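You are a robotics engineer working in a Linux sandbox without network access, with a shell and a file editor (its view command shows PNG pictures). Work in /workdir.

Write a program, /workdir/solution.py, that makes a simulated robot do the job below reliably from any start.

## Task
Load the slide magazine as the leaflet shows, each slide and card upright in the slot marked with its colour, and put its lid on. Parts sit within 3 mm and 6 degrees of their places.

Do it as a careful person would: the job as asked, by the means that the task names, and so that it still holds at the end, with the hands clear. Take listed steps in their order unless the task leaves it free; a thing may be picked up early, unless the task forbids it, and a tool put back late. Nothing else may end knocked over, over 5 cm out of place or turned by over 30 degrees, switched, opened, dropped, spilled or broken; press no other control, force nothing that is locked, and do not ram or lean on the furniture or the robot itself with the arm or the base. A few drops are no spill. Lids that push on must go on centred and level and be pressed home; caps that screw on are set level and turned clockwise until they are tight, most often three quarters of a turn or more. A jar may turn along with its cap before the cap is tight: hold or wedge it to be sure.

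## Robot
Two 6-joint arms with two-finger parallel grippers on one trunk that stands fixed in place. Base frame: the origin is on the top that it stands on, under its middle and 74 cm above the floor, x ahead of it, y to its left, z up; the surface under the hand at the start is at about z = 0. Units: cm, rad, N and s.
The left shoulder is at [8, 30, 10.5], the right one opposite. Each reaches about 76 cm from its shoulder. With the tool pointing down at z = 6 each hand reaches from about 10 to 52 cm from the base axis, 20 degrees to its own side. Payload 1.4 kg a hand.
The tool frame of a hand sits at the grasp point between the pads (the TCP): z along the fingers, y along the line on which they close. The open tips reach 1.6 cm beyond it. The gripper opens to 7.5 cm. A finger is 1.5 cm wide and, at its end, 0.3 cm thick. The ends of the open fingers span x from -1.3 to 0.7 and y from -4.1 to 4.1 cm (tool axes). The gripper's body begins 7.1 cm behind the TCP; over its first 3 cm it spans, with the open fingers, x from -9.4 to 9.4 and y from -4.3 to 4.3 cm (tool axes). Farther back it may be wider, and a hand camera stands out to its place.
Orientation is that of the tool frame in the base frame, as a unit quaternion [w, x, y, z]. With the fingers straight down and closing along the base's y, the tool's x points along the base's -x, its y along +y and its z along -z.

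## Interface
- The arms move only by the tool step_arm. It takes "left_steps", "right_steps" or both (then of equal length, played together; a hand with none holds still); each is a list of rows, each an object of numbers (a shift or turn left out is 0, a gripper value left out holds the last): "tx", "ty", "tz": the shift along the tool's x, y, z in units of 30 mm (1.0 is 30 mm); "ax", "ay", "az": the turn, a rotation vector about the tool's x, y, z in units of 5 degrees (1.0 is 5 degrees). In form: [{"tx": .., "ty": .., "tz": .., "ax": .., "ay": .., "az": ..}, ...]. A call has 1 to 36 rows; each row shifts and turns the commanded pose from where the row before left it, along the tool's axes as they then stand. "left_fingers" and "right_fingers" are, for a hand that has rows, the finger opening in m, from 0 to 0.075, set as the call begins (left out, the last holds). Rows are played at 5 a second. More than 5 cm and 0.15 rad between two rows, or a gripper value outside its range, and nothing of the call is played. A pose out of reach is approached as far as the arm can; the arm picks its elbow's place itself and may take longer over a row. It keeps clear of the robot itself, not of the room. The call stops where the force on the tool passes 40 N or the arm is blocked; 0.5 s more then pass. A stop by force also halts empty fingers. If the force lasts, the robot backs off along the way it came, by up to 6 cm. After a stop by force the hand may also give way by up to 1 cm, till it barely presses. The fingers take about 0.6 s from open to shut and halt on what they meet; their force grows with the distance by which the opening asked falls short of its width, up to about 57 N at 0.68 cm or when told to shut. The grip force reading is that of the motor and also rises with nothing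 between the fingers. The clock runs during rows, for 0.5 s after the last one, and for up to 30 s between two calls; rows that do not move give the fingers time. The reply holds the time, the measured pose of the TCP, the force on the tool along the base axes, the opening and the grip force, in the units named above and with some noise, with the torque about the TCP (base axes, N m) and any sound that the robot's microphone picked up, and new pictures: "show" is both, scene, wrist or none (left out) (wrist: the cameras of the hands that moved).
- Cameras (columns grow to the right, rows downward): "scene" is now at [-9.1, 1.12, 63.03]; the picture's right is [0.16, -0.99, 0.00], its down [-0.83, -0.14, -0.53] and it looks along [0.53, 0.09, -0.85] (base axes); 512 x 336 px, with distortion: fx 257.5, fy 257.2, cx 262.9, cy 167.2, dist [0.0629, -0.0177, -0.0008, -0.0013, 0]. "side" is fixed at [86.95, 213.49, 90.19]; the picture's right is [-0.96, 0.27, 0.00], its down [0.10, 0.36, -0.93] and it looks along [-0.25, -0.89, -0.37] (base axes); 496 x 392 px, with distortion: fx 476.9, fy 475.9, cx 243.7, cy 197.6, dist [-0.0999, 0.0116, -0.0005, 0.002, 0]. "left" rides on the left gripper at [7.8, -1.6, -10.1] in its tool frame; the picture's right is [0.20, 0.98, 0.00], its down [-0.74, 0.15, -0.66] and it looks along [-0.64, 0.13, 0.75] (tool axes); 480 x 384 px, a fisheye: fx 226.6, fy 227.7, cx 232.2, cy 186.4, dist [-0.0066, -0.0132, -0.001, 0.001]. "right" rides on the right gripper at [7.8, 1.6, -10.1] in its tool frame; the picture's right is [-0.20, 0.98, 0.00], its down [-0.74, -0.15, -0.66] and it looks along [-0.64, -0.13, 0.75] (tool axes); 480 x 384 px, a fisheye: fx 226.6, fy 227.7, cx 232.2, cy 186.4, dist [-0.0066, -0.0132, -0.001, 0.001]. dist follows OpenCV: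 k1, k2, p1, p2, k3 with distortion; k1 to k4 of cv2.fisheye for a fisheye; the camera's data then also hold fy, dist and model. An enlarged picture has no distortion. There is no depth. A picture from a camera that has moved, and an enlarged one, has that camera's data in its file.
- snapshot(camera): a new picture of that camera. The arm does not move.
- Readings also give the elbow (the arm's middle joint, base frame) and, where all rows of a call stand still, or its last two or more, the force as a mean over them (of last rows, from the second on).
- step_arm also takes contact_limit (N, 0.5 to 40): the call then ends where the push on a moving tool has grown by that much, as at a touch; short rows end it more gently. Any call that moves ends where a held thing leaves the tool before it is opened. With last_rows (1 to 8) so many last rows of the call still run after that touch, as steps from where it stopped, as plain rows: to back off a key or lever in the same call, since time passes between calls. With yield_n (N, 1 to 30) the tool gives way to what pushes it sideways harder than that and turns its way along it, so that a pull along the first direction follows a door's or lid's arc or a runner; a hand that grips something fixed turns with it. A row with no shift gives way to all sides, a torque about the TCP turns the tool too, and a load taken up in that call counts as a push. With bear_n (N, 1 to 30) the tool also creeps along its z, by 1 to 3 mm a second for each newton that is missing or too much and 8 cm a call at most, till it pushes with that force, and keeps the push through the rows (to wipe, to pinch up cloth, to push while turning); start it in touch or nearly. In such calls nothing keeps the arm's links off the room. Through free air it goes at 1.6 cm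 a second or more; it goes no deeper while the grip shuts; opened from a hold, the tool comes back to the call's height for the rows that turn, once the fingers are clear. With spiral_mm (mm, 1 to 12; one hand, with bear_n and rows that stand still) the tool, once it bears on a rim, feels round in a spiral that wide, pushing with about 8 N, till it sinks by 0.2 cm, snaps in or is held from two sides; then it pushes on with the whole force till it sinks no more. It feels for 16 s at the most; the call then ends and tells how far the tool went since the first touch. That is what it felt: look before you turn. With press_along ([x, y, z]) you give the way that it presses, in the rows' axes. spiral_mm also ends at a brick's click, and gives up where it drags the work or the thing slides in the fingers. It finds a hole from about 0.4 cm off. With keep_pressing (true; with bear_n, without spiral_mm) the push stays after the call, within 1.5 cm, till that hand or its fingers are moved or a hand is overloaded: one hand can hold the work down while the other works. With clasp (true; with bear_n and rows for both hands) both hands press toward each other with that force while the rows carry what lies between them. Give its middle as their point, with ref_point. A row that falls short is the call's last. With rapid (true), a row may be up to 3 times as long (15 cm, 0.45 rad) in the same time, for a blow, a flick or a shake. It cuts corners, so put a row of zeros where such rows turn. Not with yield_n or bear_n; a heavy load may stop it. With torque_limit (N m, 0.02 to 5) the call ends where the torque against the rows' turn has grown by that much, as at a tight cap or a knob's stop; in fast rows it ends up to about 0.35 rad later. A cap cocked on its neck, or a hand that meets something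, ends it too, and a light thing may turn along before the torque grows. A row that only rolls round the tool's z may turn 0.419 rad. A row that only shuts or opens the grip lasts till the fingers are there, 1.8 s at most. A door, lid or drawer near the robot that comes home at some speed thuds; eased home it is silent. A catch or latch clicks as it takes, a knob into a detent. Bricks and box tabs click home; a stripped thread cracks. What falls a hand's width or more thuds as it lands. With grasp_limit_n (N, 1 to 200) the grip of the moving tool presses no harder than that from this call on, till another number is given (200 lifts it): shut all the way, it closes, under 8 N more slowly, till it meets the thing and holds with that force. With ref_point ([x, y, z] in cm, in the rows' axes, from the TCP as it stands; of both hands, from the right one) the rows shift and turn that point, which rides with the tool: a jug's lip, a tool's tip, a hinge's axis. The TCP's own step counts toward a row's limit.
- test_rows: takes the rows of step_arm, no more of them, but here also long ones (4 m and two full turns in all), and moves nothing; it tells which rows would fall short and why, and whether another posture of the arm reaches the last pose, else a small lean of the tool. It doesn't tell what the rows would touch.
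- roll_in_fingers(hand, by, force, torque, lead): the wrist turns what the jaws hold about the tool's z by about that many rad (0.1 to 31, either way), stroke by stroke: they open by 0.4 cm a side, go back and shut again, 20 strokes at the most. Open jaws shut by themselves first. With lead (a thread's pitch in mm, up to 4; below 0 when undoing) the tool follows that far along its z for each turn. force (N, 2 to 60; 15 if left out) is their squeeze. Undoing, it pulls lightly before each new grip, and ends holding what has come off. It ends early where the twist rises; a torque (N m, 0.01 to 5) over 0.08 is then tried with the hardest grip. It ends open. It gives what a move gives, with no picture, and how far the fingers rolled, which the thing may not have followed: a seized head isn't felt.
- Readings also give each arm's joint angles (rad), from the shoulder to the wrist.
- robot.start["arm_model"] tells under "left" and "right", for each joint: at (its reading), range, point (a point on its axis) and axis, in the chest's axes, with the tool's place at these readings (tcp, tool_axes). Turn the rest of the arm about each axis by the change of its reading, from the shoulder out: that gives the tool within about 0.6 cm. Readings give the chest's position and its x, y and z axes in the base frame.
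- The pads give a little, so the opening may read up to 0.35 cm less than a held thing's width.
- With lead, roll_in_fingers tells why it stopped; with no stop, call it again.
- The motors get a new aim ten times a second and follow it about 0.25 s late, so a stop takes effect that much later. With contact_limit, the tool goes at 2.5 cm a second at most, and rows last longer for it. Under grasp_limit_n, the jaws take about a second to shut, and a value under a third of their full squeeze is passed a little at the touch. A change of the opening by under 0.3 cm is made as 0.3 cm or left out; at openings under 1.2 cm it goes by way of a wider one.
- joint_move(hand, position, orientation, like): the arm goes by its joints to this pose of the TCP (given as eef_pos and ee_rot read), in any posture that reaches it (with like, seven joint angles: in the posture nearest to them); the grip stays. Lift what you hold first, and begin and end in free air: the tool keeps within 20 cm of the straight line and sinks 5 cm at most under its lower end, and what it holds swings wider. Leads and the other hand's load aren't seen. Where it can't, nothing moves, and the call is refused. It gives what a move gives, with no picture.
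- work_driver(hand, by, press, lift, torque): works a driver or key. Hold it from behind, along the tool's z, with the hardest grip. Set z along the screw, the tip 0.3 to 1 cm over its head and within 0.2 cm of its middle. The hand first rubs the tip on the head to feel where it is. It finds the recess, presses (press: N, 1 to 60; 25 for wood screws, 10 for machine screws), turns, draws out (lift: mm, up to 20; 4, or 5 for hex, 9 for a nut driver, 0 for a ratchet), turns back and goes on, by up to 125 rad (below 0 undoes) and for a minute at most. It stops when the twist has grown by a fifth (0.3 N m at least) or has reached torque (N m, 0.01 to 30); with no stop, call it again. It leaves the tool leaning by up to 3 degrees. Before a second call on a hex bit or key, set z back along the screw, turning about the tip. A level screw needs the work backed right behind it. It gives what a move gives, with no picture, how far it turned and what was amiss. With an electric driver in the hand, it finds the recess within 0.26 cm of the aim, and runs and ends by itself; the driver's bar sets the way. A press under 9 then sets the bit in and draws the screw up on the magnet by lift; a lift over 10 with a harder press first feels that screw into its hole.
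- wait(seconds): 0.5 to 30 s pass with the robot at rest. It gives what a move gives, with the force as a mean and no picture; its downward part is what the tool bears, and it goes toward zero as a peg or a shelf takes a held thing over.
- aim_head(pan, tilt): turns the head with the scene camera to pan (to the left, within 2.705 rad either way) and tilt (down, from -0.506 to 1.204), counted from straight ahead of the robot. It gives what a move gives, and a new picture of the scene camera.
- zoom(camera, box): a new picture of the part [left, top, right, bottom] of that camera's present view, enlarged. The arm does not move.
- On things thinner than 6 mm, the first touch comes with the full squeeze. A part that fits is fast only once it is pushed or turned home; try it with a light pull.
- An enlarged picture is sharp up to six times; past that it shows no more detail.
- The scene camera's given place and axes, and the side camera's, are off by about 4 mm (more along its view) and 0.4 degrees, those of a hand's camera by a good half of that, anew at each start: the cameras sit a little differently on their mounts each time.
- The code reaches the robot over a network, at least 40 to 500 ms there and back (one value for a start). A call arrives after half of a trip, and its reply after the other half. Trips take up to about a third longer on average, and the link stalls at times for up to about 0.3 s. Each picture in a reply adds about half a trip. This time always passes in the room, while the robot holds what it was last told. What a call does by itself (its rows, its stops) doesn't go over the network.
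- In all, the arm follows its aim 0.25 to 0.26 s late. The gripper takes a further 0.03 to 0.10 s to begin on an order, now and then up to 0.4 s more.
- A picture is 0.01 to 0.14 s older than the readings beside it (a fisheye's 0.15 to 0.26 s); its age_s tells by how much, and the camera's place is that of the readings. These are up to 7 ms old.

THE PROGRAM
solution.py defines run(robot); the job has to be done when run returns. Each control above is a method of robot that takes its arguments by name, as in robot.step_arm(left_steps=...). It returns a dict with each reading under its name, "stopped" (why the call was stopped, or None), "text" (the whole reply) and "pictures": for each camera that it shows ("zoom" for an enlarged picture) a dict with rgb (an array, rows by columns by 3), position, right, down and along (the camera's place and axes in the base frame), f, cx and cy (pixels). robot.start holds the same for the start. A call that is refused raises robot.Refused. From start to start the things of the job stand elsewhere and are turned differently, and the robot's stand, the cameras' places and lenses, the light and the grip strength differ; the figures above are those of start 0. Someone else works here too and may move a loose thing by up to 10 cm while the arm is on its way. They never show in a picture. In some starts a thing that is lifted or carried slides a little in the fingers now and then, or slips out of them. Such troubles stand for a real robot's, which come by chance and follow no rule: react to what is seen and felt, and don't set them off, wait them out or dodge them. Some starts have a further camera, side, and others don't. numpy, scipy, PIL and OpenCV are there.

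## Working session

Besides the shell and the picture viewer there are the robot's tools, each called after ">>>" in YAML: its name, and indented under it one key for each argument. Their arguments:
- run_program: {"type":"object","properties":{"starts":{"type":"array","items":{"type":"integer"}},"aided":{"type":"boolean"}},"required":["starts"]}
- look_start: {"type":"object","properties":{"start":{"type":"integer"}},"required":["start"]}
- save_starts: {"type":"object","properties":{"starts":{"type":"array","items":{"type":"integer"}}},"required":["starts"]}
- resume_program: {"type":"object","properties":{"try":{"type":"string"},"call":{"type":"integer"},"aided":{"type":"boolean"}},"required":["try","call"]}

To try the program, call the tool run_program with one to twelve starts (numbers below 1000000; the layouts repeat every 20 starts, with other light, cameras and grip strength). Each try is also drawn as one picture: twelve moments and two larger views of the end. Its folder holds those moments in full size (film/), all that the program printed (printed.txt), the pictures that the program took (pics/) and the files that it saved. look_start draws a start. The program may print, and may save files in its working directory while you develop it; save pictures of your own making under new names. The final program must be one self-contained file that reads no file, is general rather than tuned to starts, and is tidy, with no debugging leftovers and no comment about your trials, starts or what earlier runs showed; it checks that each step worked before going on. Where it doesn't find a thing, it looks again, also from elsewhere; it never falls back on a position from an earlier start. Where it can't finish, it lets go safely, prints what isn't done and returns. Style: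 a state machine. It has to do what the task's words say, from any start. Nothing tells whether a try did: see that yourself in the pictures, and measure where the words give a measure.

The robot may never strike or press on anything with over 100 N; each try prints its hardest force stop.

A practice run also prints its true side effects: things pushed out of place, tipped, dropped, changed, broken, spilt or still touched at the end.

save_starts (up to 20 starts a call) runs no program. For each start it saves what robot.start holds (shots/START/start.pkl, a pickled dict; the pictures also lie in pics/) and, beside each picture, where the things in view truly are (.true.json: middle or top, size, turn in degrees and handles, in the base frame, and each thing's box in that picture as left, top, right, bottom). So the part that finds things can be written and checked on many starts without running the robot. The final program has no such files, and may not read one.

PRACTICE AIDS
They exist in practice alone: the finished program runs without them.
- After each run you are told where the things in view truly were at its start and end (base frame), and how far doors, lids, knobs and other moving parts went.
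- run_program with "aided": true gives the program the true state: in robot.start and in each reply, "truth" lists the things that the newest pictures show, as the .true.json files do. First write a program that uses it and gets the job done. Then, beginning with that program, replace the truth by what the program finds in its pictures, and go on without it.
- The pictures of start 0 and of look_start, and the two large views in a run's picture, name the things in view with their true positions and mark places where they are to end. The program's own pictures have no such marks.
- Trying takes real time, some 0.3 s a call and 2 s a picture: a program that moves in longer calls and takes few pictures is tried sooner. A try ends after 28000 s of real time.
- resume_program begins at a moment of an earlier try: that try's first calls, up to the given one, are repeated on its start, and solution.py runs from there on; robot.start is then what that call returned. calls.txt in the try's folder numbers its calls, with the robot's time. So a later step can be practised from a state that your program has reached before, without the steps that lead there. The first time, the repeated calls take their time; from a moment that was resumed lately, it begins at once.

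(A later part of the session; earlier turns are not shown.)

View /workdir/runs/032_start3200/film.png

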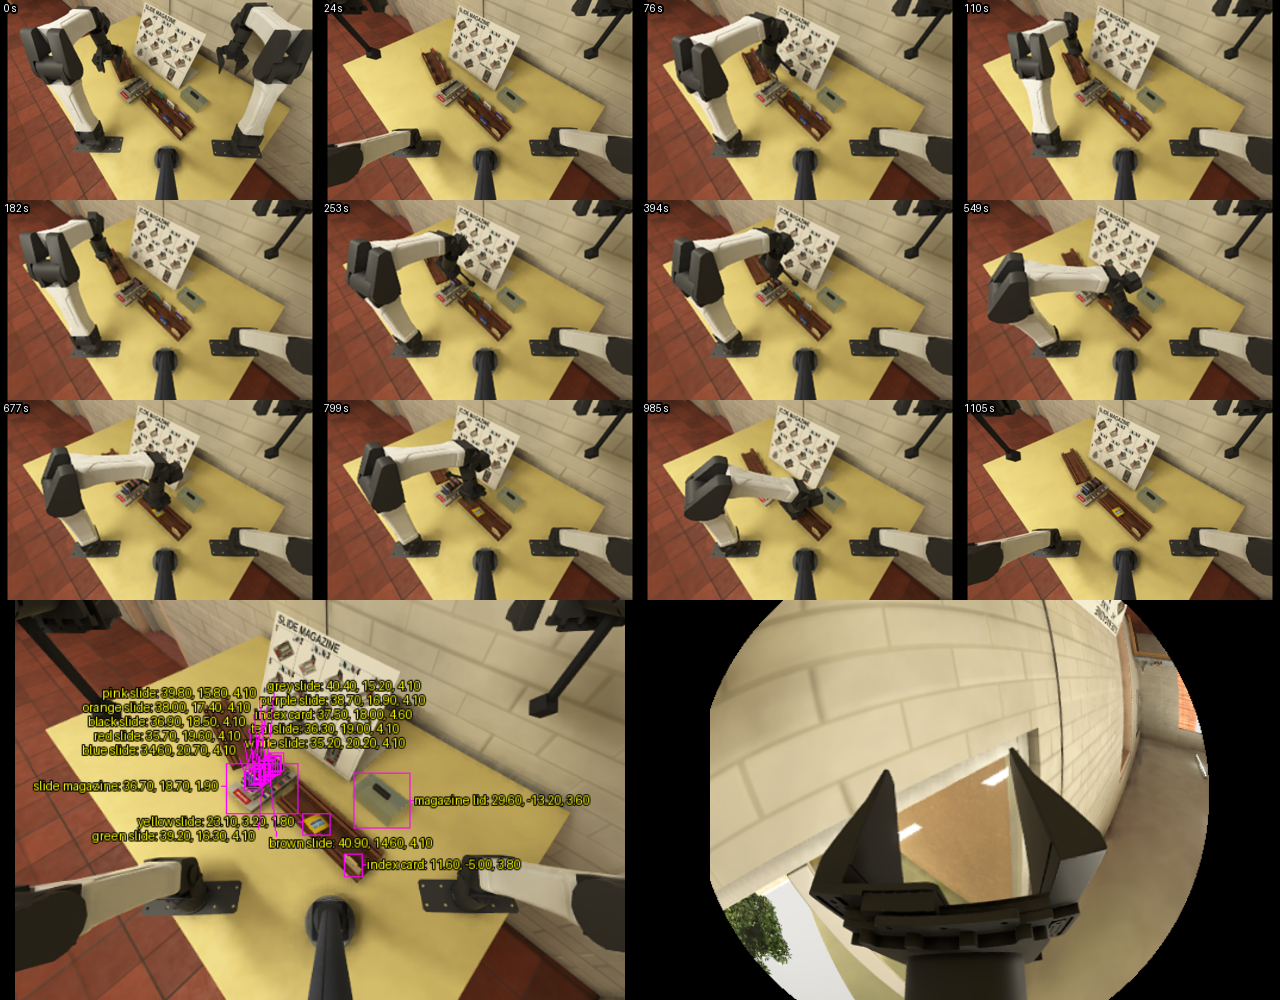

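```bash
cd /workdir/runs; n=$(grep -n "STOPPED" 032_start4117/log.txt | head -1 | cut -d: -f1); sed -n "$((n-42)),$((n+12))p" 032_start4117/log.txt | cut -c1-200; echo; grep -l "left the tool\|left the fingers" */printed.txt */log.txt */calls.txt 2>/dev/null
```

```text
[414 825s]     route 0.0s len 0.19/0.19 floor [1.  1.5] 1.0 things 1.0
[416 826s]   #360   magazine s=0.89 c=0.95 n=120 d=[ 0.02  0.01 -0.02 -0.09  0.01 -0.25] sd=[0.12 0.11 0.04] x2=1
[416 826s]   #361 W magazine s=0.89 c=0.95 n=120 d=[ 0.02  0.01 -0.02 -0.09  0.02 -0.26] sd=[1.21 1.2  0.04] x2=0
[417 826s]   #362   card     s=0.68 c=0.78 n=33 d=[ 0.06 -0.02  0.01  0.42  0.41  0.04] sd=[0.07 0.06 0.05] x2=1
[417 826s]   #363 W card     s=0.66 c=0.77 n=32 d=[-0.02  0.01  0.13  0.21 -0.19  0.14] sd=[0.17 0.21 0.6 ] x2=0
[417 826s] CHOOSE right card op=0.92 off=[ 0.04 -0.02  0.    0.41  0.35  0.05] DONE
[417 826s] APPROACH right lid op=0.92 grip=[  0.     1.35   7.28  90.73  90.73 -52.38] cost=3.48 q=[0.01 0.94 1.   0.16 1.65 0.05] off=[49.92  3.85  0.    0.    0.   74.76]
[417 826s]     route 0.0s len 2.16/2.16 floor [ 1.4 -1.1] -1.1 things 1.8
[419 834s]   #364   lid      s=0.79 c=0.85 n=81 d=[-0.62  0.89  0.23 -0.23  0.03 -0.43] sd=[1.24 1.21 0.14] x2=4
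[419 834s]   #365 W lid      s=0.79 c=0.85 n=81 d=[-0.62  0.89  0.23 -0.23  0.03 -0.44] sd=[1.72 1.7  0.14] x2=3
[421 838s]   #366   lid      s=0.68 c=0.00 n=44 d=[-0.02  0.03  0.    0.01 -0.02 -0.11] sd=[0.14 0.11 0.1 ] x2=0
[421 838s]   #367 W lid      s=0.81 c=0.00 n=42 d=[-0.08  0.17  0.09 -0.06 -0.02 -0.52] sd=[1.21 1.2  0.1 ] x2=1
[421 838s] GRASP right lid op=4.0 off=[48.57  3.52  0.    0.    0.   73.83]
[422 840s]     nudge [ 0.68  0.27 -0.17 -0.02 -0.34  0.65] -> [ 0.52  0.01 -0.13  0.08 -0.21 -0.6 ] [ 0 -5  6  3 20 13] lag [ -8 -10  47 -18  -8 -13] [ -2 -24   4  49  11   9] [1.9, 0.7, 0.6]
[423 842s]     nudge [ 0.52  0.01 -0.13  0.08 -0.21 -0.6 ] -> [ 0.51  0.01 -0.11  0.1  -0.18 -0.58] [ 0  0 -1  2  0  0] lag [ -2 -24   4  49  11   9] [ -2 -26   5  41   8   7] [1.4, 0.3, -1.0]
[424 843s]     nudge [ 0.51  0.01 -0.11  0.1  -0.18 -0.58] -> [ 0.49 -0.   -0.1   0.1  -0.12 -0.59] [0 0 0 2 0 0] lag [ -2 -26   5  41   8   7] [ -2 -25   5  40   7   7] [2.4, -0.5, -0.7]
[427 848s]   #368   lid      s=0.69 c=0.00 n=39 d=[-0.04  0.09  0.04  0.48  0.14  0.43] sd=[0.05 0.13 0.1 ] x2=3
[427 848s]   #369 W lid      s=0.76 c=0.00 n=42 d=[-0.04  0.09  0.16 -0.52  0.15  0.5 ] sd=[0.05 0.7  0.37] x2=3
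[427 848s] CARRY right lid op=1.13 off=[48.31  3.59  8.36 -0.06  0.08 73.55]
[427 848s]     route 0.0s len 2.56/2.56 floor [0.4 0.2] 0.2 things 6.2
[429 854s]   #370   lid      s=0.74 c=0.00 n=43 d=[-0.01 -0.    0.   -0.08 -0.05  0.13] sd=[0.03 0.04 0.05] x2=0
[429 854s]   #371 W lid      s=0.74 c=-0.00 n=43 d=[-0.01 -0.01  0.01 -0.19 -0.05  0.14] sd=[0.03 0.69 0.36] x2=0
[429 854s] SET_DOWN right lid op=1.13 off=[0.08 0.33 7.77 1.25 0.06 0.36]
[431 860s]     nudge [-0.2   0.27  0.5   0.79  0.49 -0.05] -> [ 0.12  0.1  -0.09  0.33  0.45 -1.07] [  2  44   3 -23  15  30] lag [  8   3  17 -25  27   7] [  4   6   7 -13  16   7] [-2.1, -1.0, 2.5]
[432 862s]     nudge [ 0.12  0.1   0.5   0.33  0.45 -1.07] -> [ 0.24 -0.29  0.37 -0.73  0.12 -2.13] [  1  22   1 -11  23  23] lag [  4   6   7 -13  16   7] [ 4 13  5  3 -1 12] [-1.3, -0.9, 1.8]
[433 865s]     nudge [ 0.24 -0.29  0.47 -0.73  0.12 -2.13] -> [ 0.15 -0.38  0.49 -0.85  0.51 -2.05] [-7  1  0 -1 -2 -9] lag [ 4 13  5  3 -1 12] [ -7   4   6   4 -38 -27] [-1.9, 1.0, 1.1]
[434 868s]     nudge [ 0.15 -0.38  0.49 -0.85  0.51 -2.05] -> [ 0.14 -0.49  0.5  -0.75  0.61 -2.14] [ -8   0  -1  -6  -4 -10] lag [ -7   4   6   4 -38 -27] [ -8   4   7  10 -38 -19] [-1.1, 1.1, 1.5]
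[435 871s]     nudge [ 0.14 -0.49  0.5  -0.75  0.61 -2.14] -> [ 0.17 -0.46  0.49 -0.77  0.52 -2.12] [2 0 0 0 1 3] lag [ -8   4   7  10 -38 -19] [ -4   4   6  20 -37  -8] [-1.9, -0.1, 2.9]
[436 871s]   #372   lid      s=0.72 c=0.00 n=43 d=[ 0.01 -0.01  0.   -0.11 -0.16 -0.07] sd=[0.03 0.03 0.04] x2=1
[436 871s]   #373 W lid      s=0.71 c=0.00 n=54 d=[ 0.01 -0.02  0.02 -0.35 -0.13 -0.07] sd=[0.03 0.69 0.35] x2=0
[438 875s] CHOOSE right lid op=1.84 off=[ 0.06 -0.5   0.    0.    0.   -2.13]
[438 875s] APPROACH right lid op=1.84 grip=[  0.     0.06   7.51 124.72 124.72  -5.45] cost=1.34 q=[-0.69 -0.03  2.05  1.06  1.63  0.74]
[438 875s]     route 0.0s len 1.51/1.44 floor [-1.9  1.4] -1.9 things 2.1
[440 878s]   #374   lid      s=0.81 c=0.91 n=97 d=[ 0.25 -0.11 -0.01 -0.14 -0.02  0.42] sd=[0.16 0.16 0.05] x2=4
[440 878s]   #375 W lid      s=0.81 c=0.91 n=97 d=[ 0.25 -0.11 -0.02 -0.12  0.05  0.46] sd=[1.21 1.21 0.05] x2=1
[442 881s]   #376   lid      s=0.74 c=0.96 n=90 d=[-0.04 -0.02 -0.02 -0.28  0.05  0.04] sd=[0.11 0.11 0.04] x2=2
[442 881s]   #377 W lid      s=0.74 c=0.96 n=90 d=[-0.04 -0.03 -0.02 -0.3   0.05  0.08] sd=[1.2  1.2  0.05] x2=2
[442 881s] GRASP right lid op=4.03
[445 887s]   #378   lid      s=0.70 c=0.93 n=72 d=[-0.03 -0.04  0.01 -0.61  0.18 -0.07] sd=[0.04 0.14 0.09] x2=1
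[445 887s]   #379 W lid      s=0.70 c=0.93 n=72 d=[-0.02 -0.04  0.02 -0.64  0.16 -0.07] sd=[0.04 0.68 0.36] x2=0
[445 887s] CARRY right lid op=1.13 off=[ -9.16 -21.15   5.24  -0.04   0.4  -32.2 ]
[445 887s]     route 0.1s len 1.34/1.26 floor [-0.2  0.2] -0.2 things 0.6
[446 890s] STOPPED step_arm stopped in row 8 (right hand): the held thing left the tool; the commanded pose is now the measured one
[446 890s] SOUND ['heard: thud']
[446 890s] PRINT Trouble: the right arm was stopped: stopped in row 8 (right hand): the held thing left the tool; the commanded pose is now the measured one
[446 890s] RECOVER right lid op=0.0 off=[  1.78 -11.03   9.3   -2.79 -11.11 -15.71]
[448 892s]     route 0.0s len 1.23/1.23 floor [ 9.5 11.1] 9.5 things 11.0
[449 896s] SEARCH right lid op=1.79
[450 896s]   #380   magazine s=0.78 c=0.93 n=211 d=[-0.17  0.1   0.06 -0.01 -0.1   0.34] sd=[0.12 0.11 0.09] x2=5
[450 896s]   #381 W magazine s=0.79 c=0.93 n=212 d=[-0.18  0.1   0.06  0.   -0.03  0.42] sd=[1.21 1.21 0.09] x2=1
[451 896s]   #382   rack     s=0.68 c=0.73 n=180 d=[-0.01 -0.03  0.01  0.03  0.01  0.03] sd=[0.1  0.12 0.07] x2=0
[451 896s]   #383 W rack     s=0.68 c=0.73 n=180 d=[-0.01 -0.03  0.01  0.02  0.01  0.03] sd=[1.2  1.21 0.07] x2=0
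[452 896s]   #384   rack     s=0.75 c=0.85 n=185 d=[0.09 0.15 0.04 0.01 0.04 0.19] sd=[0.1  0.09 0.08] x2=4
[452 896s]   #385 W rack     s=0.75 c=0.85 n=185 d=[ 0.1   0.16  0.02 -0.    0.02  0.19] sd=[1.2  1.2  0.08] x2=0
[453 896s]   #386   lid      s=0.07 c=0.48 n=138 d=[  2.72  -1.22   0.01   0.54   0.03 -26.09] sd=[1.24 1.2  0.08] x2=25

024_start1208/printed.txt
027_start2/printed.txt
027_start8/printed.txt
032_start3017/printed.txt
032_start3200/printed.txt
032_start4117/printed.txt
024_start1208/log.txt
027_start2/log.txt
027_start8/log.txt
032_start3017/log.txt
032_start3200/log.txt
032_start4117/log.txt
```

View /workdir/runs/032_start4117/film.png

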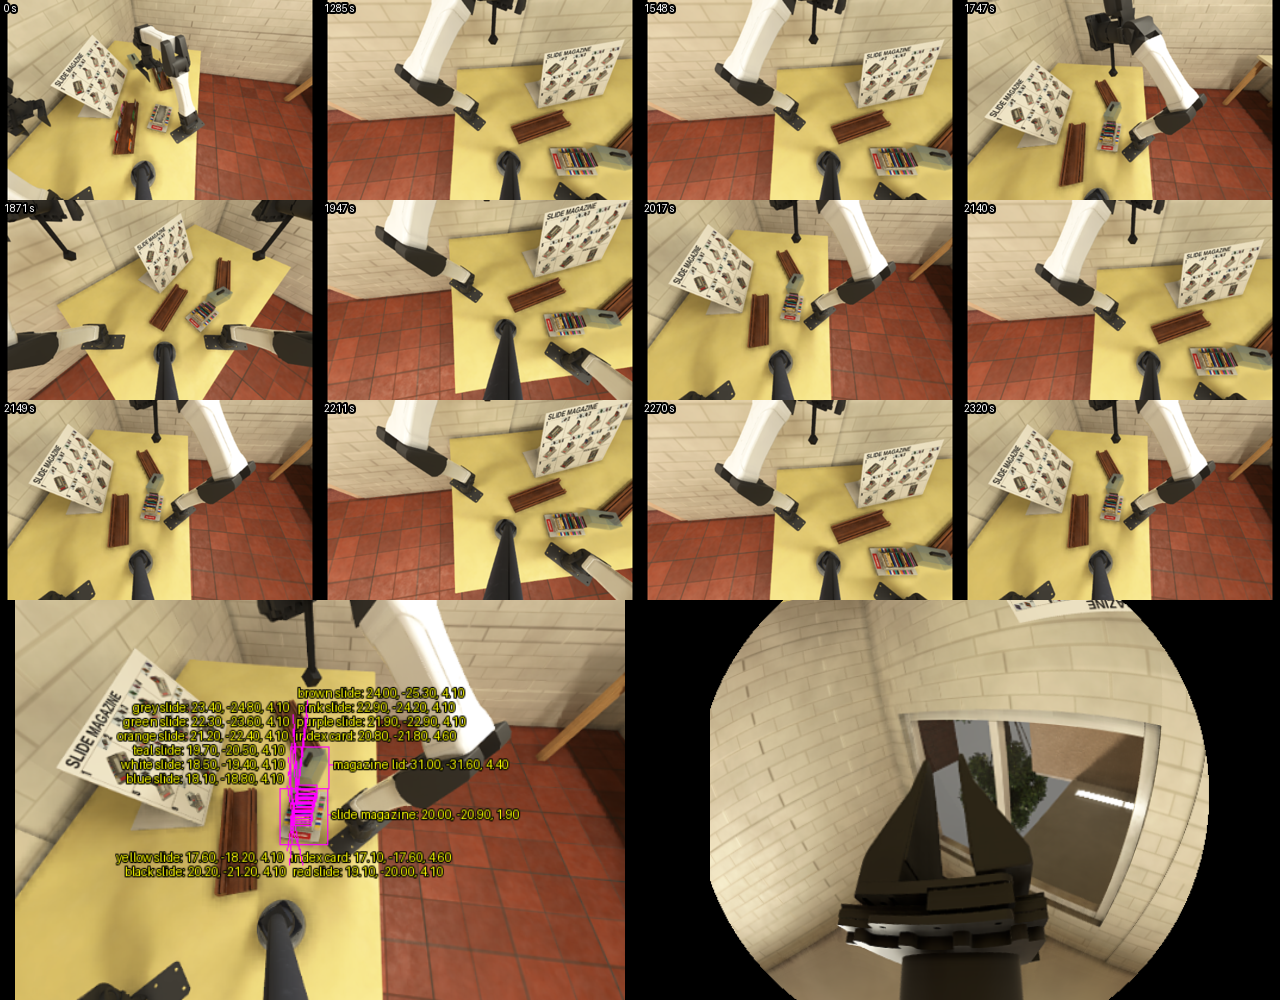

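```bash
cd /workdir/runs; n=$(grep -n "PRINT" 032_start3017/log.txt | head -1 | cut -d: -f1); sed -n "$((n-22)),$((n+52))p" 032_start3017/log.txt | cut -c1-200
```

```text
[293 592s] CARRY right white op=4.93 off=[-12.96  35.23   4.06  -0.27  -0.29 121.4 ]
[293 592s]     route 0.0s len 3.45/3.45 floor [-2.3  0.2] -2.3 things 2.3
[296 603s]     creep [0.12 0.06 0.02]
[296 603s]   #262   white    s=0.82 c=0.81 n=21 d=[ 0.   -0.   -0.   -0.04 -0.01  0.04] sd=[0.03 0.04 0.06] x2=0
[296 603s]   #263 W white    s=0.83 c=0.81 n=20 d=[-0.   -0.01 -0.03 -0.2   0.01  0.11] sd=[0.03 0.39 0.36] x2=0
[297 603s]   #264   magazine s=0.85 c=0.91 n=193 d=[-0.33 -0.03 -0.   -0.05  0.15  0.22] sd=[0.14 0.13 0.05] x2=6
[297 603s]   #265 W magazine s=0.84 c=0.91 n=193 d=[-0.32 -0.03 -0.01 -0.01  0.04  0.22] sd=[1.21 1.21 0.05] x2=0
[297 603s] ALIGN right white op=4.93 off=[ 0.07 -1.31  6.52 -0.18 -0.16 -0.24]
[299 608s]   #266   white    s=0.77 c=0.65 n=16 d=[-0.    0.01 -0.   -0.04  0.04  0.08] sd=[0.03 0.04 0.05] x2=0
[299 608s]   #267 W white    s=0.77 c=0.66 n=19 d=[-0.01 -0.03 -0.1   0.05 -0.06  0.07] sd=[0.03 0.39 0.35] x2=0
[300 608s]   #268   magazine s=0.86 c=0.89 n=157 d=[-0.02 -0.   -0.02 -0.08  0.05 -0.02] sd=[0.11 0.1  0.04] x2=1
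[300 608s]   #269 W magazine s=0.86 c=0.89 n=157 d=[-0.02 -0.   -0.02 -0.08  0.05 -0.02] sd=[1.21 1.2  0.04] x2=0
[301 611s]     nudge [ 0.07  0.16 -0.1   0.26 -0.12  0.4 ] -> [-0.06  0.07 -0.05  0.33 -0.14  0.35] [ 5 -7  1  5  0  6] lag [ -3 -19  20  -5  13  -9] [ -8 -17  10  10   7   9] [0.5, 1.3, 0.0]
[301 611s] INSERT right white op=4.93 off=[-0.13 -0.15  2.39 -1.08  2.24  0.35]
[302 613s]     dip 0.53 [-0.23 -0.2   2.39 -1.08  2.24  0.35] -> [ 0.18 -0.04  1.75  0.02 -0.54  0.41] [-2 48  3  1 -4 -4] lag [ -8 -17  10  10   7   9] [-2  0  7  3 10  9] [-18   9] [-1.1, -0.1, 0.1]
[303 616s]     nudge [-0.16 -0.09  0.5  -0.37  0.39  0.41] -> [-0.02 -0.02  0.16 -1.12  0.73 -0.65] [-10  30  -3 -11  -1   9] lag [-2  0  7  3 10  9] [ -7   6  11 -17   7   9] [-0.9, -0.8, 0.7]
[304 618s]     nudge [-0.02 -0.02  0.41 -1.12  0.73 -0.65] -> [-0.04  0.03 -0.    0.01  0.32 -0.11] [  2 -24  28 -26   0  -7] lag [ -7   6  11 -17   7   9] [ -7 -21  25 -13   7 -17] [0.3, 2.6, 1.8]
[305 618s]   #270   white    s=0.80 c=0.73 n=11 d=[ 0.    0.01 -0.   -0.02  0.    0.02] sd=[0.03 0.03 0.05] x2=0
[305 618s]   #271 W white    s=0.93 c=0.83 n=12 d=[  0.    -1.18  -0.08 -24.71  -0.01   0.1 ] sd=[0.03 0.39 0.35] x2=25
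[306 618s]   #272   magazine s=0.82 c=0.85 n=164 d=[ 0.05 -0.03 -0.01 -0.07  0.03  0.06] sd=[0.1  0.1  0.04] x2=0
[306 618s]   #273 W magazine s=0.82 c=0.85 n=164 d=[ 0.05 -0.03 -0.01 -0.07  0.04  0.06] sd=[1.2  1.2  0.04] x2=0
[307 622s] ALIGN right white op=4.93 off=[ -0.18  -1.2    3.45 -25.08   0.02  -0.12]
[308 627s] PRINT Trouble: the white slide has landed on the slides
[308 627s] RECOVER right white op=4.93 off=[-0.26  1.28  4.11  3.18  1.37  2.07]
[310 629s]     route 1.1s len 2.07/2.04 floor [-0.8 11.1] -0.9 things 0.3
[311 637s] SEARCH right white op=4.93 off=[ -7.98  20.92  40.69 -52.22 117.95 -81.46]
[312 637s]   #274   magazine s=0.82 c=0.94 n=221 d=[-0.09  0.07  0.08 -0.01 -0.07 -0.05] sd=[0.12 0.12 0.09] x2=3
[312 637s]   #275 W magazine s=0.82 c=0.94 n=221 d=[-0.1   0.07  0.08  0.01 -0.04 -0.05] sd=[1.21 1.21 0.09] x2=1
[313 637s]   #276   rack     s=0.75 c=0.88 n=251 d=[0.1  0.08 0.03 0.02 0.07 0.  ] sd=[0.1  0.11 0.07] x2=2
[313 637s]   #277 W rack     s=0.76 c=0.88 n=251 d=[0.13 0.07 0.01 0.05 0.06 0.  ] sd=[1.2  1.21 0.07] x2=0
[314 637s]   #278   rack     s=0.78 c=0.84 n=186 d=[ 0.05  0.17  0.03 -0.02  0.1  -0.25] sd=[0.1  0.1  0.08] x2=4
[314 637s]   #279 W rack     s=0.77 c=0.84 n=185 d=[ 0.06  0.18  0.   -0.02  0.06 -0.29] sd=[1.2  1.2  0.08] x2=0
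[315 637s]   #280   lid      s=0.70 c=0.99 n=130 d=[-0.25  1.42  0.04 -0.23  0.15  0.01] sd=[1.24 1.2  0.08] x2=3
[315 637s]   #281 W lid      s=0.70 c=0.99 n=130 d=[-0.25  1.44  0.05 -0.23  0.15  0.01] sd=[1.73 1.7  0.08] x2=2
[315 637s] CHOOSE right white op=4.93 off=[ -8.02  20.88  40.7  -52.21 118.   -81.39]
[315 637s] CARRY right white op=4.93 off=[ -8.02  20.88  40.7  -52.21 118.   -81.39]
[315 637s]     route 0.0s len 2.01/2.01 floor [11.1 -1.3] -1.3 things 1.9
[317 651s]   #282   white    s=0.17 c=0.49 n=17 d=[-0.   -0.01 -0.    0.   -0.    0.01] sd=[0.03 0.04 0.4 ] x2=0
[317 651s]   #283 W white    s=0.64 c=0.62 n=17 d=[-0.01 -1.5  -0.89 -5.19 -0.05  0.  ] sd=[0.03 0.39 0.53] x2=18
[318 651s]   #284   magazine s=0.80 c=0.81 n=174 d=[-0.07 -0.04 -0.04 -0.17  0.06  0.27] sd=[0.13 0.12 0.06] x2=1
[318 651s]   #285 W magazine s=0.80 c=0.81 n=174 d=[-0.07 -0.04 -0.04 -0.17  0.05  0.27] sd=[1.21 1.21 0.06] x2=1
[318 651s] ALIGN right white op=4.93 off=[ 0.28 -2.57  3.96 -5.   -0.6  -0.57]
[320 656s]   #286   white    s=0.50 c=0.46 n=15 d=[-0.01 -0.01 -0.02  0.04 -0.03 -0.01] sd=[0.03 0.04 0.07] x2=0
[320 656s]   #287 W white    s=0.42 c=0.53 n=21 d=[ 0.01  0.48 -0.49 -0.29  0.02 -0.02] sd=[0.03 0.39 0.36] x2=4
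[321 656s]   #288   magazine s=0.77 c=0.77 n=136 d=[-0.11  0.01  0.01 -0.12  0.16 -0.08] sd=[0.1  0.1  0.04] x2=2
[321 656s]   #289 W magazine s=0.77 c=0.77 n=136 d=[-0.11  0.01  0.01 -0.11  0.14 -0.08] sd=[1.2  1.2  0.04] x2=1
[322 660s]     nudge [ 0.25 -1.04  0.82 -2.44 -0.77  1.01] -> [ 0.22 -0.99  0.74 -2.44 -0.86  1.08] [ 4  3  2 -3 -4  3] lag [ -1  -5  21 -60 -12  -7] [ -5  13  10 -62 -28  12] [-0.6, 0.6, 4.8]
[323 662s]     nudge [ 0.22 -0.99  0.74 -2.44 -0.86  1.08] -> [ 0.24 -1.03  0.72 -2.72 -0.9   1.08] [0 4 0 1 1 1] lag [ -5  13  10 -62 -28  12] [ -4  13   9 -62 -31  15] [-0.4, -0.5, 5.7]
[324 664s]     nudge [ 0.24 -1.03  0.72 -2.72 -0.9   1.08] -> [ 0.25 -1.    0.71 -2.45 -1.2   0.73] [ 1  0  0 -1  1  9] lag [ -4  13   9 -62 -31  15] [ -4   4   9 -62 -32   8] [-1.3, -0.2, 4.2]
[325 666s]     nudge [ 0.25 -1.    0.71 -2.45 -1.2   0.73] -> [ 0.25 -0.98  0.73 -2.52 -1.12  0.9 ] [ 0  0 -1  1  0 -3] lag [ -4   4   9 -62 -32   8] [ -4   4  10 -62 -32 -14] [-0.6, 0.3, 3.2]
[326 668s]     nudge [ 0.25 -0.98  0.73 -2.52 -1.12  0.9 ] -> [ 0.25 -1.    0.72 -2.53 -1.11  0.83] [-1  0  0  0  0  0] lag [ -4   4  10 -62 -32 -14] [ -2   4  10 -60 -32  -6] [-1.1, -0.5, 4.2]
[326 668s] INSERT right white op=4.93 off=[0.32 0.7  3.07 1.27 0.71 0.86]
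[327 671s] STOPPED step_arm stopped in row 12 (right hand): the held thing left the tool; the commanded pose is now the measured one
[327 671s] PRINT Trouble: the right arm was stopped: stopped in row 12 (right hand): the held thing left the tool; the commanded pose is now the measured one
[327 671s] RECOVER right white op=4.09 off=[ 0.56  1.13  2.41  5.32 -3.5   1.47]
[329 673s]     route 0.0s len 2.07/2.07 floor [-0.1 11.1] -0.1 things 2.0
[330 680s] SEARCH right white op=5.6 off=[0. 0. 0. 0. 0. 0.]
[331 680s]   #290   magazine s=0.81 c=0.93 n=214 d=[ 0.08 -0.03  0.04  0.01  0.05 -0.1 ] sd=[0.07 0.08 0.07] x2=2
[331 680s]   #291 W magazine s=0.81 c=0.93 n=214 d=[ 0.1  -0.03  0.04  0.01  0.01 -0.17] sd=[1.2  1.2  0.07] x2=0
[332 680s]   #292   rack     s=0.75 c=0.88 n=250 d=[ 0.02  0.01  0.    0.04  0.13 -0.02] sd=[0.06 0.04 0.05] x2=1
[332 680s]   #293 W rack     s=0.75 c=0.88 n=250 d=[ 0.03  0.01 -0.    0.05  0.12 -0.03] sd=[1.2  1.2  0.05] x2=0
[333 680s]   #294   rack     s=0.78 c=0.84 n=186 d=[ 0.01  0.02 -0.   -0.03  0.11 -0.11] sd=[0.05 0.04 0.07] x2=1
[333 680s]   #295 W rack     s=0.78 c=0.84 n=186 d=[ 0.01  0.02 -0.01 -0.02  0.1  -0.14] sd=[1.2  1.2  0.07] x2=0
[334 680s]   #296   lid      s=0.70 c=0.99 n=130 d=[ 0.01  0.03  0.03 -0.19  0.15 -0.02] sd=[0.05 0.09 0.06] x2=1
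[334 680s]   #297 W lid      s=0.69 c=0.99 n=130 d=[ 0.01  0.04  0.03 -0.19  0.16 -0.02] sd=[1.2  1.2  0.06] x2=1
[334 680s] CHOOSE right white op=5.6 off=[0. 0. 0. 0. 0. 0.]
[334 680s] INSPECT right white op=5.6 off=[0. 0. 0. 0. 0. 0.]
[334 680s]     route 0.0s len 1.93/1.93 floor [11.1  1.5] 1.5 things 2.4
[336 693s]   #298   magazine s=0.74 c=0.84 n=151 d=[ 0.09 -0.06 -0.03  0.09 -0.11 -0.08] sd=[0.12 0.11 0.04] x2=1
[336 693s]   #299 W magazine s=0.74 c=0.84 n=151 d=[ 0.09 -0.06 -0.03  0.1  -0.09 -0.08] sd=[1.21 1.21 0.05] x2=1
[337 693s]   #300   white    s=0.43 c=0.50 n=13 d=[-0.08  0.03 -0.01 -0.56 -0.28 -0.01] sd=[0.07 0.06 0.05] x2=2
[337 693s]   #301 W white    s=0.47 c=0.47 n=13 d=[ 0.    0.17  0.25 -0.39  0.82 -0.02] sd=[0.17 0.21 0.6 ] x2=1
[337 693s]     route 0.0s len 0.68/0.68 floor [1.1 1.5] 1.1 things 2.0
[339 697s]   #302   magazine s=0.76 c=0.85 n=172 d=[-0.07  0.03  0.02 -0.04  0.05 -0.21] sd=[0.12 0.12 0.05] x2=1
[339 697s]   #303 W magazine s=0.76 c=0.85 n=172 d=[-0.07  0.03  0.02 -0.05  0.03 -0.21] sd=[1.21 1.21 0.05] x2=0
```

```bash
cd /workdir/runs; for r in 024_start1208 027_start2 027_start8; do echo == $r; n=$(grep -n "left the tool\|left the fingers" $r/log.txt | head -1 | cut -d: -f1); sed -n "$((n-5)),$((n+2))p" $r/log.txt | cut -c1-170; done; ls -d */ | wc -l; cd ../dev; cat slips.py | head -30; cat fv.py; ls ../runs/032_start3200/pics | sed -n '395,425p' | tr '\n' ' '
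```

```text
== 024_start1208
[401 728s] GRASP left lid op=4.03
[402 728s]   #378   lid      s=0.68 c=0.75 n=74 d=[-0.05  0.06  0.09  0.11  0.02  0.19] sd=[0.13 0.11 0.08] x2=2
[402 728s]   #379 W lid      s=0.68 c=0.79 n=74 d=[-0.06  0.07  0.08  0.12  0.06  0.3 ] sd=[1.21 1.21 0.08] x2=1
[403 730s]     nudge [-0.34 -0.18 -0.13 -0.06 -0.01 -0.75] -> [-0.03 -0.16  0.09 -0.33 -0.52  0.47] [ 0 -4  2 -9 19 13] lag [ -3  20   2   4 -10  -6] [ -2 -16   0  13  23
[404 731s]     nudge [-0.03 -0.16  0.09 -0.33 -0.52  0.47] -> [ 0.1  -0.08  0.06 -0.07 -0.83  0.93] [ 0  0  0  0 11  2] lag [ -2 -16   0  13  23   6] [-2 -9  0 28 18  3] 
[406 736s] STOPPED step_arm stopped in row 6 (left hand): the held thing left the tool; the commanded pose is now the measured one
[406 736s] PRINT Trouble: the left arm was stopped: stopped in row 6 (left hand): the held thing left the tool; the commanded pose is now the measured one
[406 736s] RECOVER left lid op=0.0 off=[ 25.33  19.62   2.49  -0.06   0.92 -17.8 ]
== 027_start2
[117 252s] GRASP left pink op=2.44
[118 252s]   #95   rack     s=0.72 c=0.60 n=106 d=[-0.07 -0.03  0.02 -0.03  0.05  0.05] sd=[0.11 0.1  0.05] x2=1
[118 252s]   #96 W rack     s=0.71 c=0.60 n=106 d=[-0.12 -0.05  0.01 -0.11  0.06  0.05] sd=[1.2  1.2  0.05] x2=0
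[118 252s]   #97   pink     s=0.83 c=0.58 n=28 d=[-0.01  0.    0.   -0.06 -0.01 -0.09] sd=[0.07 0.05 0.04] x2=0
[119 256s]     nudge [-0.12 -0.13 -0.1  -0.37  0.06  0.05] -> [ 0.05  0.   -0.1   0.05 -0.23 -0.08] [ 3 -1  2 -9  1  0] lag [  2   9  12 -12  13  16] [-1  6  5 -9  4  5] 
[124 267s] PRINT Trouble: the pink slide has left the fingers
[124 267s] RECOVER left pink op=0.0 off=[ 16.06   7.06   6.47   0.22   0.06 147.16]
[125 269s]     route 0.0s len 1.17/1.17 floor [ 3.9 11.1] 3.9 things 3.9
== 027_start8
[108 200s] GRASP left pink op=2.42
[109 200s]   #90   rack     s=0.64 c=0.43 n=150 d=[ 0.01 -0.06  0.02  0.06 -0.03  0.05] sd=[0.11 0.11 0.06] x2=1
[109 200s]   #91 W rack     s=0.64 c=0.43 n=150 d=[ 0.01 -0.06  0.02  0.07 -0.03  0.06] sd=[1.2  1.2  0.06] x2=0
[109 200s]   #92   pink     s=0.83 c=0.53 n=22 d=[-0.   -0.01  0.01  0.06 -0.14 -0.  ] sd=[0.09 0.05 0.04] x2=0
[110 205s]     nudge [ 0.05 -0.2  -0.02  0.01 -0.19 -0.2 ] -> [ 0.09  0.06  0.05  0.53 -0.15 -0.05] [-2  3 -5  3  9 -3] lag [-10  -9   6  -8   9  -8] [ -1 -10  12  -9  20
[115 215s] PRINT Trouble: the pink slide has left the fingers
[115 215s] RECOVER left pink op=0.0 off=[-20.33  -5.53   6.78   0.06   0.    20.18]
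[116 217s]     route 0.0s len 1.94/1.94 floor [ 4.8 11.1] 4.8 things 5.7
90
import sys,glob,re,numpy as np
for r in sys.argv[1:]:
  for d in sorted(glob.glob(f'/workdir/runs/{int(r):03d}_start*')):
    state='';out=[];rows=[];first=False
    for l in open(d+'/log.txt'):
        m=re.match(r'\[(\d+) (\d+)s\] (.*)',l)
        if not m: continue
        t=m[3];w=t.split()[0]
        if w.isupper() and w not in('PRINT',): state=w
        f=re.match(r'\s+#(\d+) (W| ) (\w+)\s+s=(\S+) c=(\S+) n=(\S+) d=\[(.*?)\].*x2=(\S+)',t)
        if not f or f[3] in('rack','magazine') or state not in('GRASP','CARRY','ALIGN','SET_DOWN'): continue
        s,c,dv=float(f[4]),float(f[5]),np.array([float(x) for x in f[7].split()])
        if f[2]=='W':
            v=dv if s+c>prev[0]+prev[1]+.07 and s>prev[0] else prev[2]
            if state!='GRASP' and (abs(v[[0,2]]).max()>.12 or abs(v[4])>2) or state=='GRASP' and (abs(v[[0,2]]).max()>.3 or abs(v[4])>3): out.append(f'#{f[1]} {state[:3]} {f[3][:4]} {v[[0,2,4]].round(1).tolist()}')
        prev=(s,c,dv)
    print(d.split('/')[-1],'; '.join(out))
"""fv.py run[:start] cols scale fit numbers -> v/a.png"""
from lib import *
def rdir(a):
    r,_,s=a.partition(':');return sorted(glob.glob(f'/workdir/runs/{int(r):03d}_start{s or "*"}'))[0]
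def pic(d,n):
    calls=[int(l.split()[0]) for l in open(d+'/calls.txt') if l.split()[-1] in('zoom','snapshot','aim_head')]
    fs=sorted((f for f in glob.glob(f'{d}/pics/*.png') if '/000_' not in f),key=lambda f:int(os.path.basename(f).split('_')[0]))
    f=fs[calls.index(n)-len(calls)]
    c=json.load(open(f[:-3]+'json'));c['rgb']=cv2.imread(f)[...,::-1].copy();return Picture(c)
def shape_of(n): return {'magazine':magazine_shape,'rack':rack_shape,'lid':lid_shape}.get(n,lambda:slide_shape(n))()
def fit(d,k):
    z=dict(np.load(f'{d}/fits/{k:04d}.npz'));z['name']=str(z['name']);z['pic']=pic(d,int(z['n']))
    hide=[Box(h[:16].reshape(4,4),h[16:]) for h in z['hide']];shape=shape_of(z['name']);kids=list(zip(z.get('kids',[]),z.get('kidT',[])))
    if z['name']=='rack' and 'kids' not in z:
        from reach import SEAT
        rk='A' if (z['eye']@z['T'])[0,3]>40 else 'B';keep=[]
        for b in hide:
            L=inv(z['T'])@b.T
            if abs(b.half[1]-.13)<.01 and abs(abs(L[1,3])-3.3)<.5 and abs(L[0,3])<14:
                if b.half[0]>2: kids+=[(n.rstrip('AB'),shift(x,3.3 if u else -3.3,4.5 if u else 3.3)) for n,(r,x,u) in SEAT.items() if r==rk and abs(x-L[0,3])<1 and u==(L[1,3]>0)]
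            else: keep.append(b)
        hide=keep
    if kids: shape=loaded(shape,[(str(n),T) for n,T in kids])
    z['F']=Fitter(z['pic'],shape,z['T'],hide);return z
if __name__=='__main__':
    d=rdir(sys.argv[1]);ims=[];s=float(sys.argv[3])
    for a in sys.argv[4:]:
        z=fit(d,int(a.rstrip('r')));im=cv2.resize(z['pic'].rgb[...,::-1],None,fx=s,fy=s,interpolation=cv2.INTER_CUBIC if s>1 else cv2.INTER_AREA)
        if os.environ.get('REFIT'): m=z['F'].find(z['S']);z['fit'],z['score']=m.T,m.score
        if a[-1]!='r': draw(z['F'],z['T'],s,im,(0,0,255));draw(z['F'],z['fit'],s,im)
        ims.append(cv2.putText(im,f"{a} {z['name']} {z['score']:.2f}",(3,16),0,.5,(255,0,255),2))
    mont(ims,int(sys.argv[2]),'/workdir/v/a.png')
442_zoom.json 442_zoom.png 443_zoom.json 443_zoom.png 444_zoom.json 444_zoom.png 445_zoom.json 445_zoom.png 448_zoom.json 448_zoom.png 450_zoom.json 450_zoom.png 454_zoom.json 454_zoom.png 455_zoom.json 455_zoom.png 456_zoom.json 456_zoom.png 457_zoom.json 457_zoom.png 459_zoom.json 459_zoom.png 461_zoom.json 461_zoom.png 465_zoom.json 465_zoom.png 466_zoom.json 466_zoom.png 468_zoom.json 468_zoom.png 469_zoom.json 
```

```bash
cd /workdir/dev; cat lib.py | head -40; python3 fv.py 32:3200 3 0.9 301 305r 313 313r 316r 316; grep -n " yellow " ../runs/032_start3200/log.txt | grep "#" | cut -c1-130 | sed -n '5,30p'
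```

```text
import os,glob,json,pickle,sys,time
D0=os.path.dirname(os.path.abspath(__file__)) if '__file__' in globals() else '/workdir/dev'
for _f in sorted(glob.glob('/workdir/dev/p[0-9]*.py')): exec(compile(open(_f).read(),_f,'exec'))
from mont import mont
from truth import truth,start
def rundir(run): return glob.glob(f'/workdir/runs/{run:03d}_*')[0]
def load(run,n):
    f=glob.glob(f'{rundir(run)}/pics/{n:03d}_*.png')[0]
    c=json.load(open(f[:-3]+'json'));c['rgb']=cv2.imread(f)[...,::-1].copy();return Picture(c)
def draw(F,T,s=2,im=None,col=(0,255,0)):
    if im is None: im=cv2.resize(F.picture.rgb[...,::-1],None,fx=s,fy=s,interpolation=cv2.INTER_CUBIC)
    e,span,n=F.pieces(T);uv=F.picture.pixels(apply(T,e[:,:3]))
    for a,b in zip(uv-span*.7,uv+span*.7):
        cv2.line(im,tuple(np.round(((a+.5)*s-.5)*16).astype(int).tolist()),tuple(np.round(((b+.5)*s-.5)*16).astype(int).tolist()),col,1,cv2.LINE_AA,4)
    return im
MARKS='brown grey pink green purple orange card black teal red white blue yellow card'.split()
def vec(T): return np.round(np.r_[T[:3,3],np.degrees(turn_of(T[:3,:3]))],2)
np.set_printoptions(suppress=True,linewidth=170)
518:[334 627s]   #313   yellow   s=0.67 c=0.80 n=26 d=[-1.24  0.25  0.01 -4.75 -0.49  0.14] sd=[0.37 0.09 0.06] x2=22
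521:[336 631s]   #316   yellow   s=0.31 c=0.58 n=27 d=[-0.01  0.18  0.01 -0.21 -0.01 -0.18] sd=[0.13 0.11 0.07] x2=3
539:[345 654s]   #327   yellow   s=0.39 c=0.23 n=34 d=[0.19 0.   0.01 0.85 0.11 0.  ] sd=[0.34 0.09 0.07] x2=1
557:[353 677s]   #338   yellow   s=0.54 c=0.64 n=31 d=[ 0.51 -0.28 -0.01  5.25  0.04  0.31] sd=[0.47 0.12 0.09] x2=9
560:[355 682s]   #341   yellow   s=0.19 c=0.33 n=25 d=[ 0.02 -0.04 -0.01  0.1  -0.03  0.02] sd=[0.11 0.06 0.08] x2=0
578:[364 705s]   #352   yellow   s=0.52 c=0.70 n=20 d=[-0.01  0.25 -0.01 -3.72  0.   -0.06] sd=[0.34 0.1  0.09] x2=8
581:[366 709s]   #355   yellow   s=0.29 c=0.60 n=22 d=[-0.14  0.04 -0.01 -0.38 -0.19 -0.06] sd=[0.24 0.05 0.09] x2=2
599:[375 731s]   #366   yellow   s=0.34 c=0.67 n=17 d=[ 1.05  0.05 -0.01 -0.66  0.34 -0.02] sd=[0.42 0.1  0.1 ] x2=7
617:[383 751s]   #377   yellow   s=0.80 c=0.79 n=15 d=[-1.53  0.17  0.04 -3.7  -0.64 -0.22] sd=[0.52 0.12 0.11] x2=12
623:[385 756s]   #380   yellow   s=0.34 c=0.51 n=28 d=[ 0.01 -0.09 -0.    0.03 -0.1   0.03] sd=[0.15 0.13 0.11] x2=1
641:[393 777s]   #391   yellow   s=0.38 c=0.35 n=27 d=[-0.1   0.   -0.   -2.03  0.02 -0.12] sd=[0.34 0.1  0.12] x2=2
659:[401 799s]   #402   yellow   s=0.55 c=0.74 n=34 d=[ 0.18 -0.32 -0.03  5.45 -0.19  0.18] sd=[0.47 0.12 0.12] x2=9
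662:[403 804s]   #405   yellow   s=0.34 c=0.27 n=27 d=[ 0.07 -0.05  0.02  0.28  1.37  0.01] sd=[0.14 0.06 0.11] x2=3
680:[412 826s]   #416   yellow   s=0.69 c=0.80 n=25 d=[ 0.3   0.26 -0.06 -4.51  0.14 -0.02] sd=[0.35 0.1  0.12] x2=11
683:[414 831s]   #419   yellow   s=0.33 c=0.53 n=27 d=[ 0.02 -0.03  0.02  0.17 -0.06 -0.03] sd=[0.12 0.05 0.11] x2=1
701:[423 854s]   #430   yellow   s=0.39 c=0.26 n=28 d=[-0.33 -0.14 -0.09  1.75 -0.64  0.17] sd=[0.34 0.1  0.11] x2=4
719:[431 876s]   #441   yellow   s=0.51 c=0.63 n=28 d=[ 0.9  -0.26  0.01  4.76 -0.02  0.37] sd=[0.47 0.12 0.12] x2=10
722:[433 881s]   #444   yellow   s=0.21 c=0.39 n=25 d=[ 0.04 -0.03 -0.02  0.15 -0.13  0.09] sd=[0.13 0.06 0.12] x2=0
740:[442 905s]   #455   yellow   s=0.72 c=0.78 n=22 d=[-1.37  0.27  0.15 -4.01 -0.75 -0.27] sd=[0.35 0.1  0.13] x2=25
743:[444 909s]   #458   yellow   s=0.36 c=0.61 n=22 d=[-0.1   0.07 -0.02 -0.32 -0.07 -0.2 ] sd=[0.14 0.05 0.12] x2=3
761:[453 931s]   #469   yellow   s=0.32 c=0.64 n=28 d=[ 0.23  0.16 -0.08 -1.68 -0.66  0.24] sd=[0.35 0.1  0.13] x2=4
779:[461 952s]   #480   yellow   s=0.88 c=0.56 n=21 d=[-1.53 -0.26  0.01  4.76 -0.33 -0.57] sd=[0.47 0.12 0.14] x2=18
785:[463 957s]   #483   yellow   s=0.30 c=0.52 n=20 d=[-0.    0.04  0.02 -0.    0.01 -0.07] sd=[0.09 0.06 0.13] x2=0
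803:[471 980s]   #494   yellow   s=0.86 c=0.63 n=18 d=[-0.55 -0.41  0.02  4.63 -0.06 -0.09] sd=[0.33 0.1  0.14] x2=22
806:[473 985s]   #497   yellow   s=0.29 c=0.53 n=18 d=[-0.01  0.03  0.01  0.04  0.08  0.02] sd=[0.13 0.12 0.14] x2=0
824:[482 1008s]   #508   yellow   s=0.35 c=0.48 n=33 d=[-0.35  0.04  0.09 -0.56  0.41  0.12] sd=[0.34 0.1  0.14] x2=1
```

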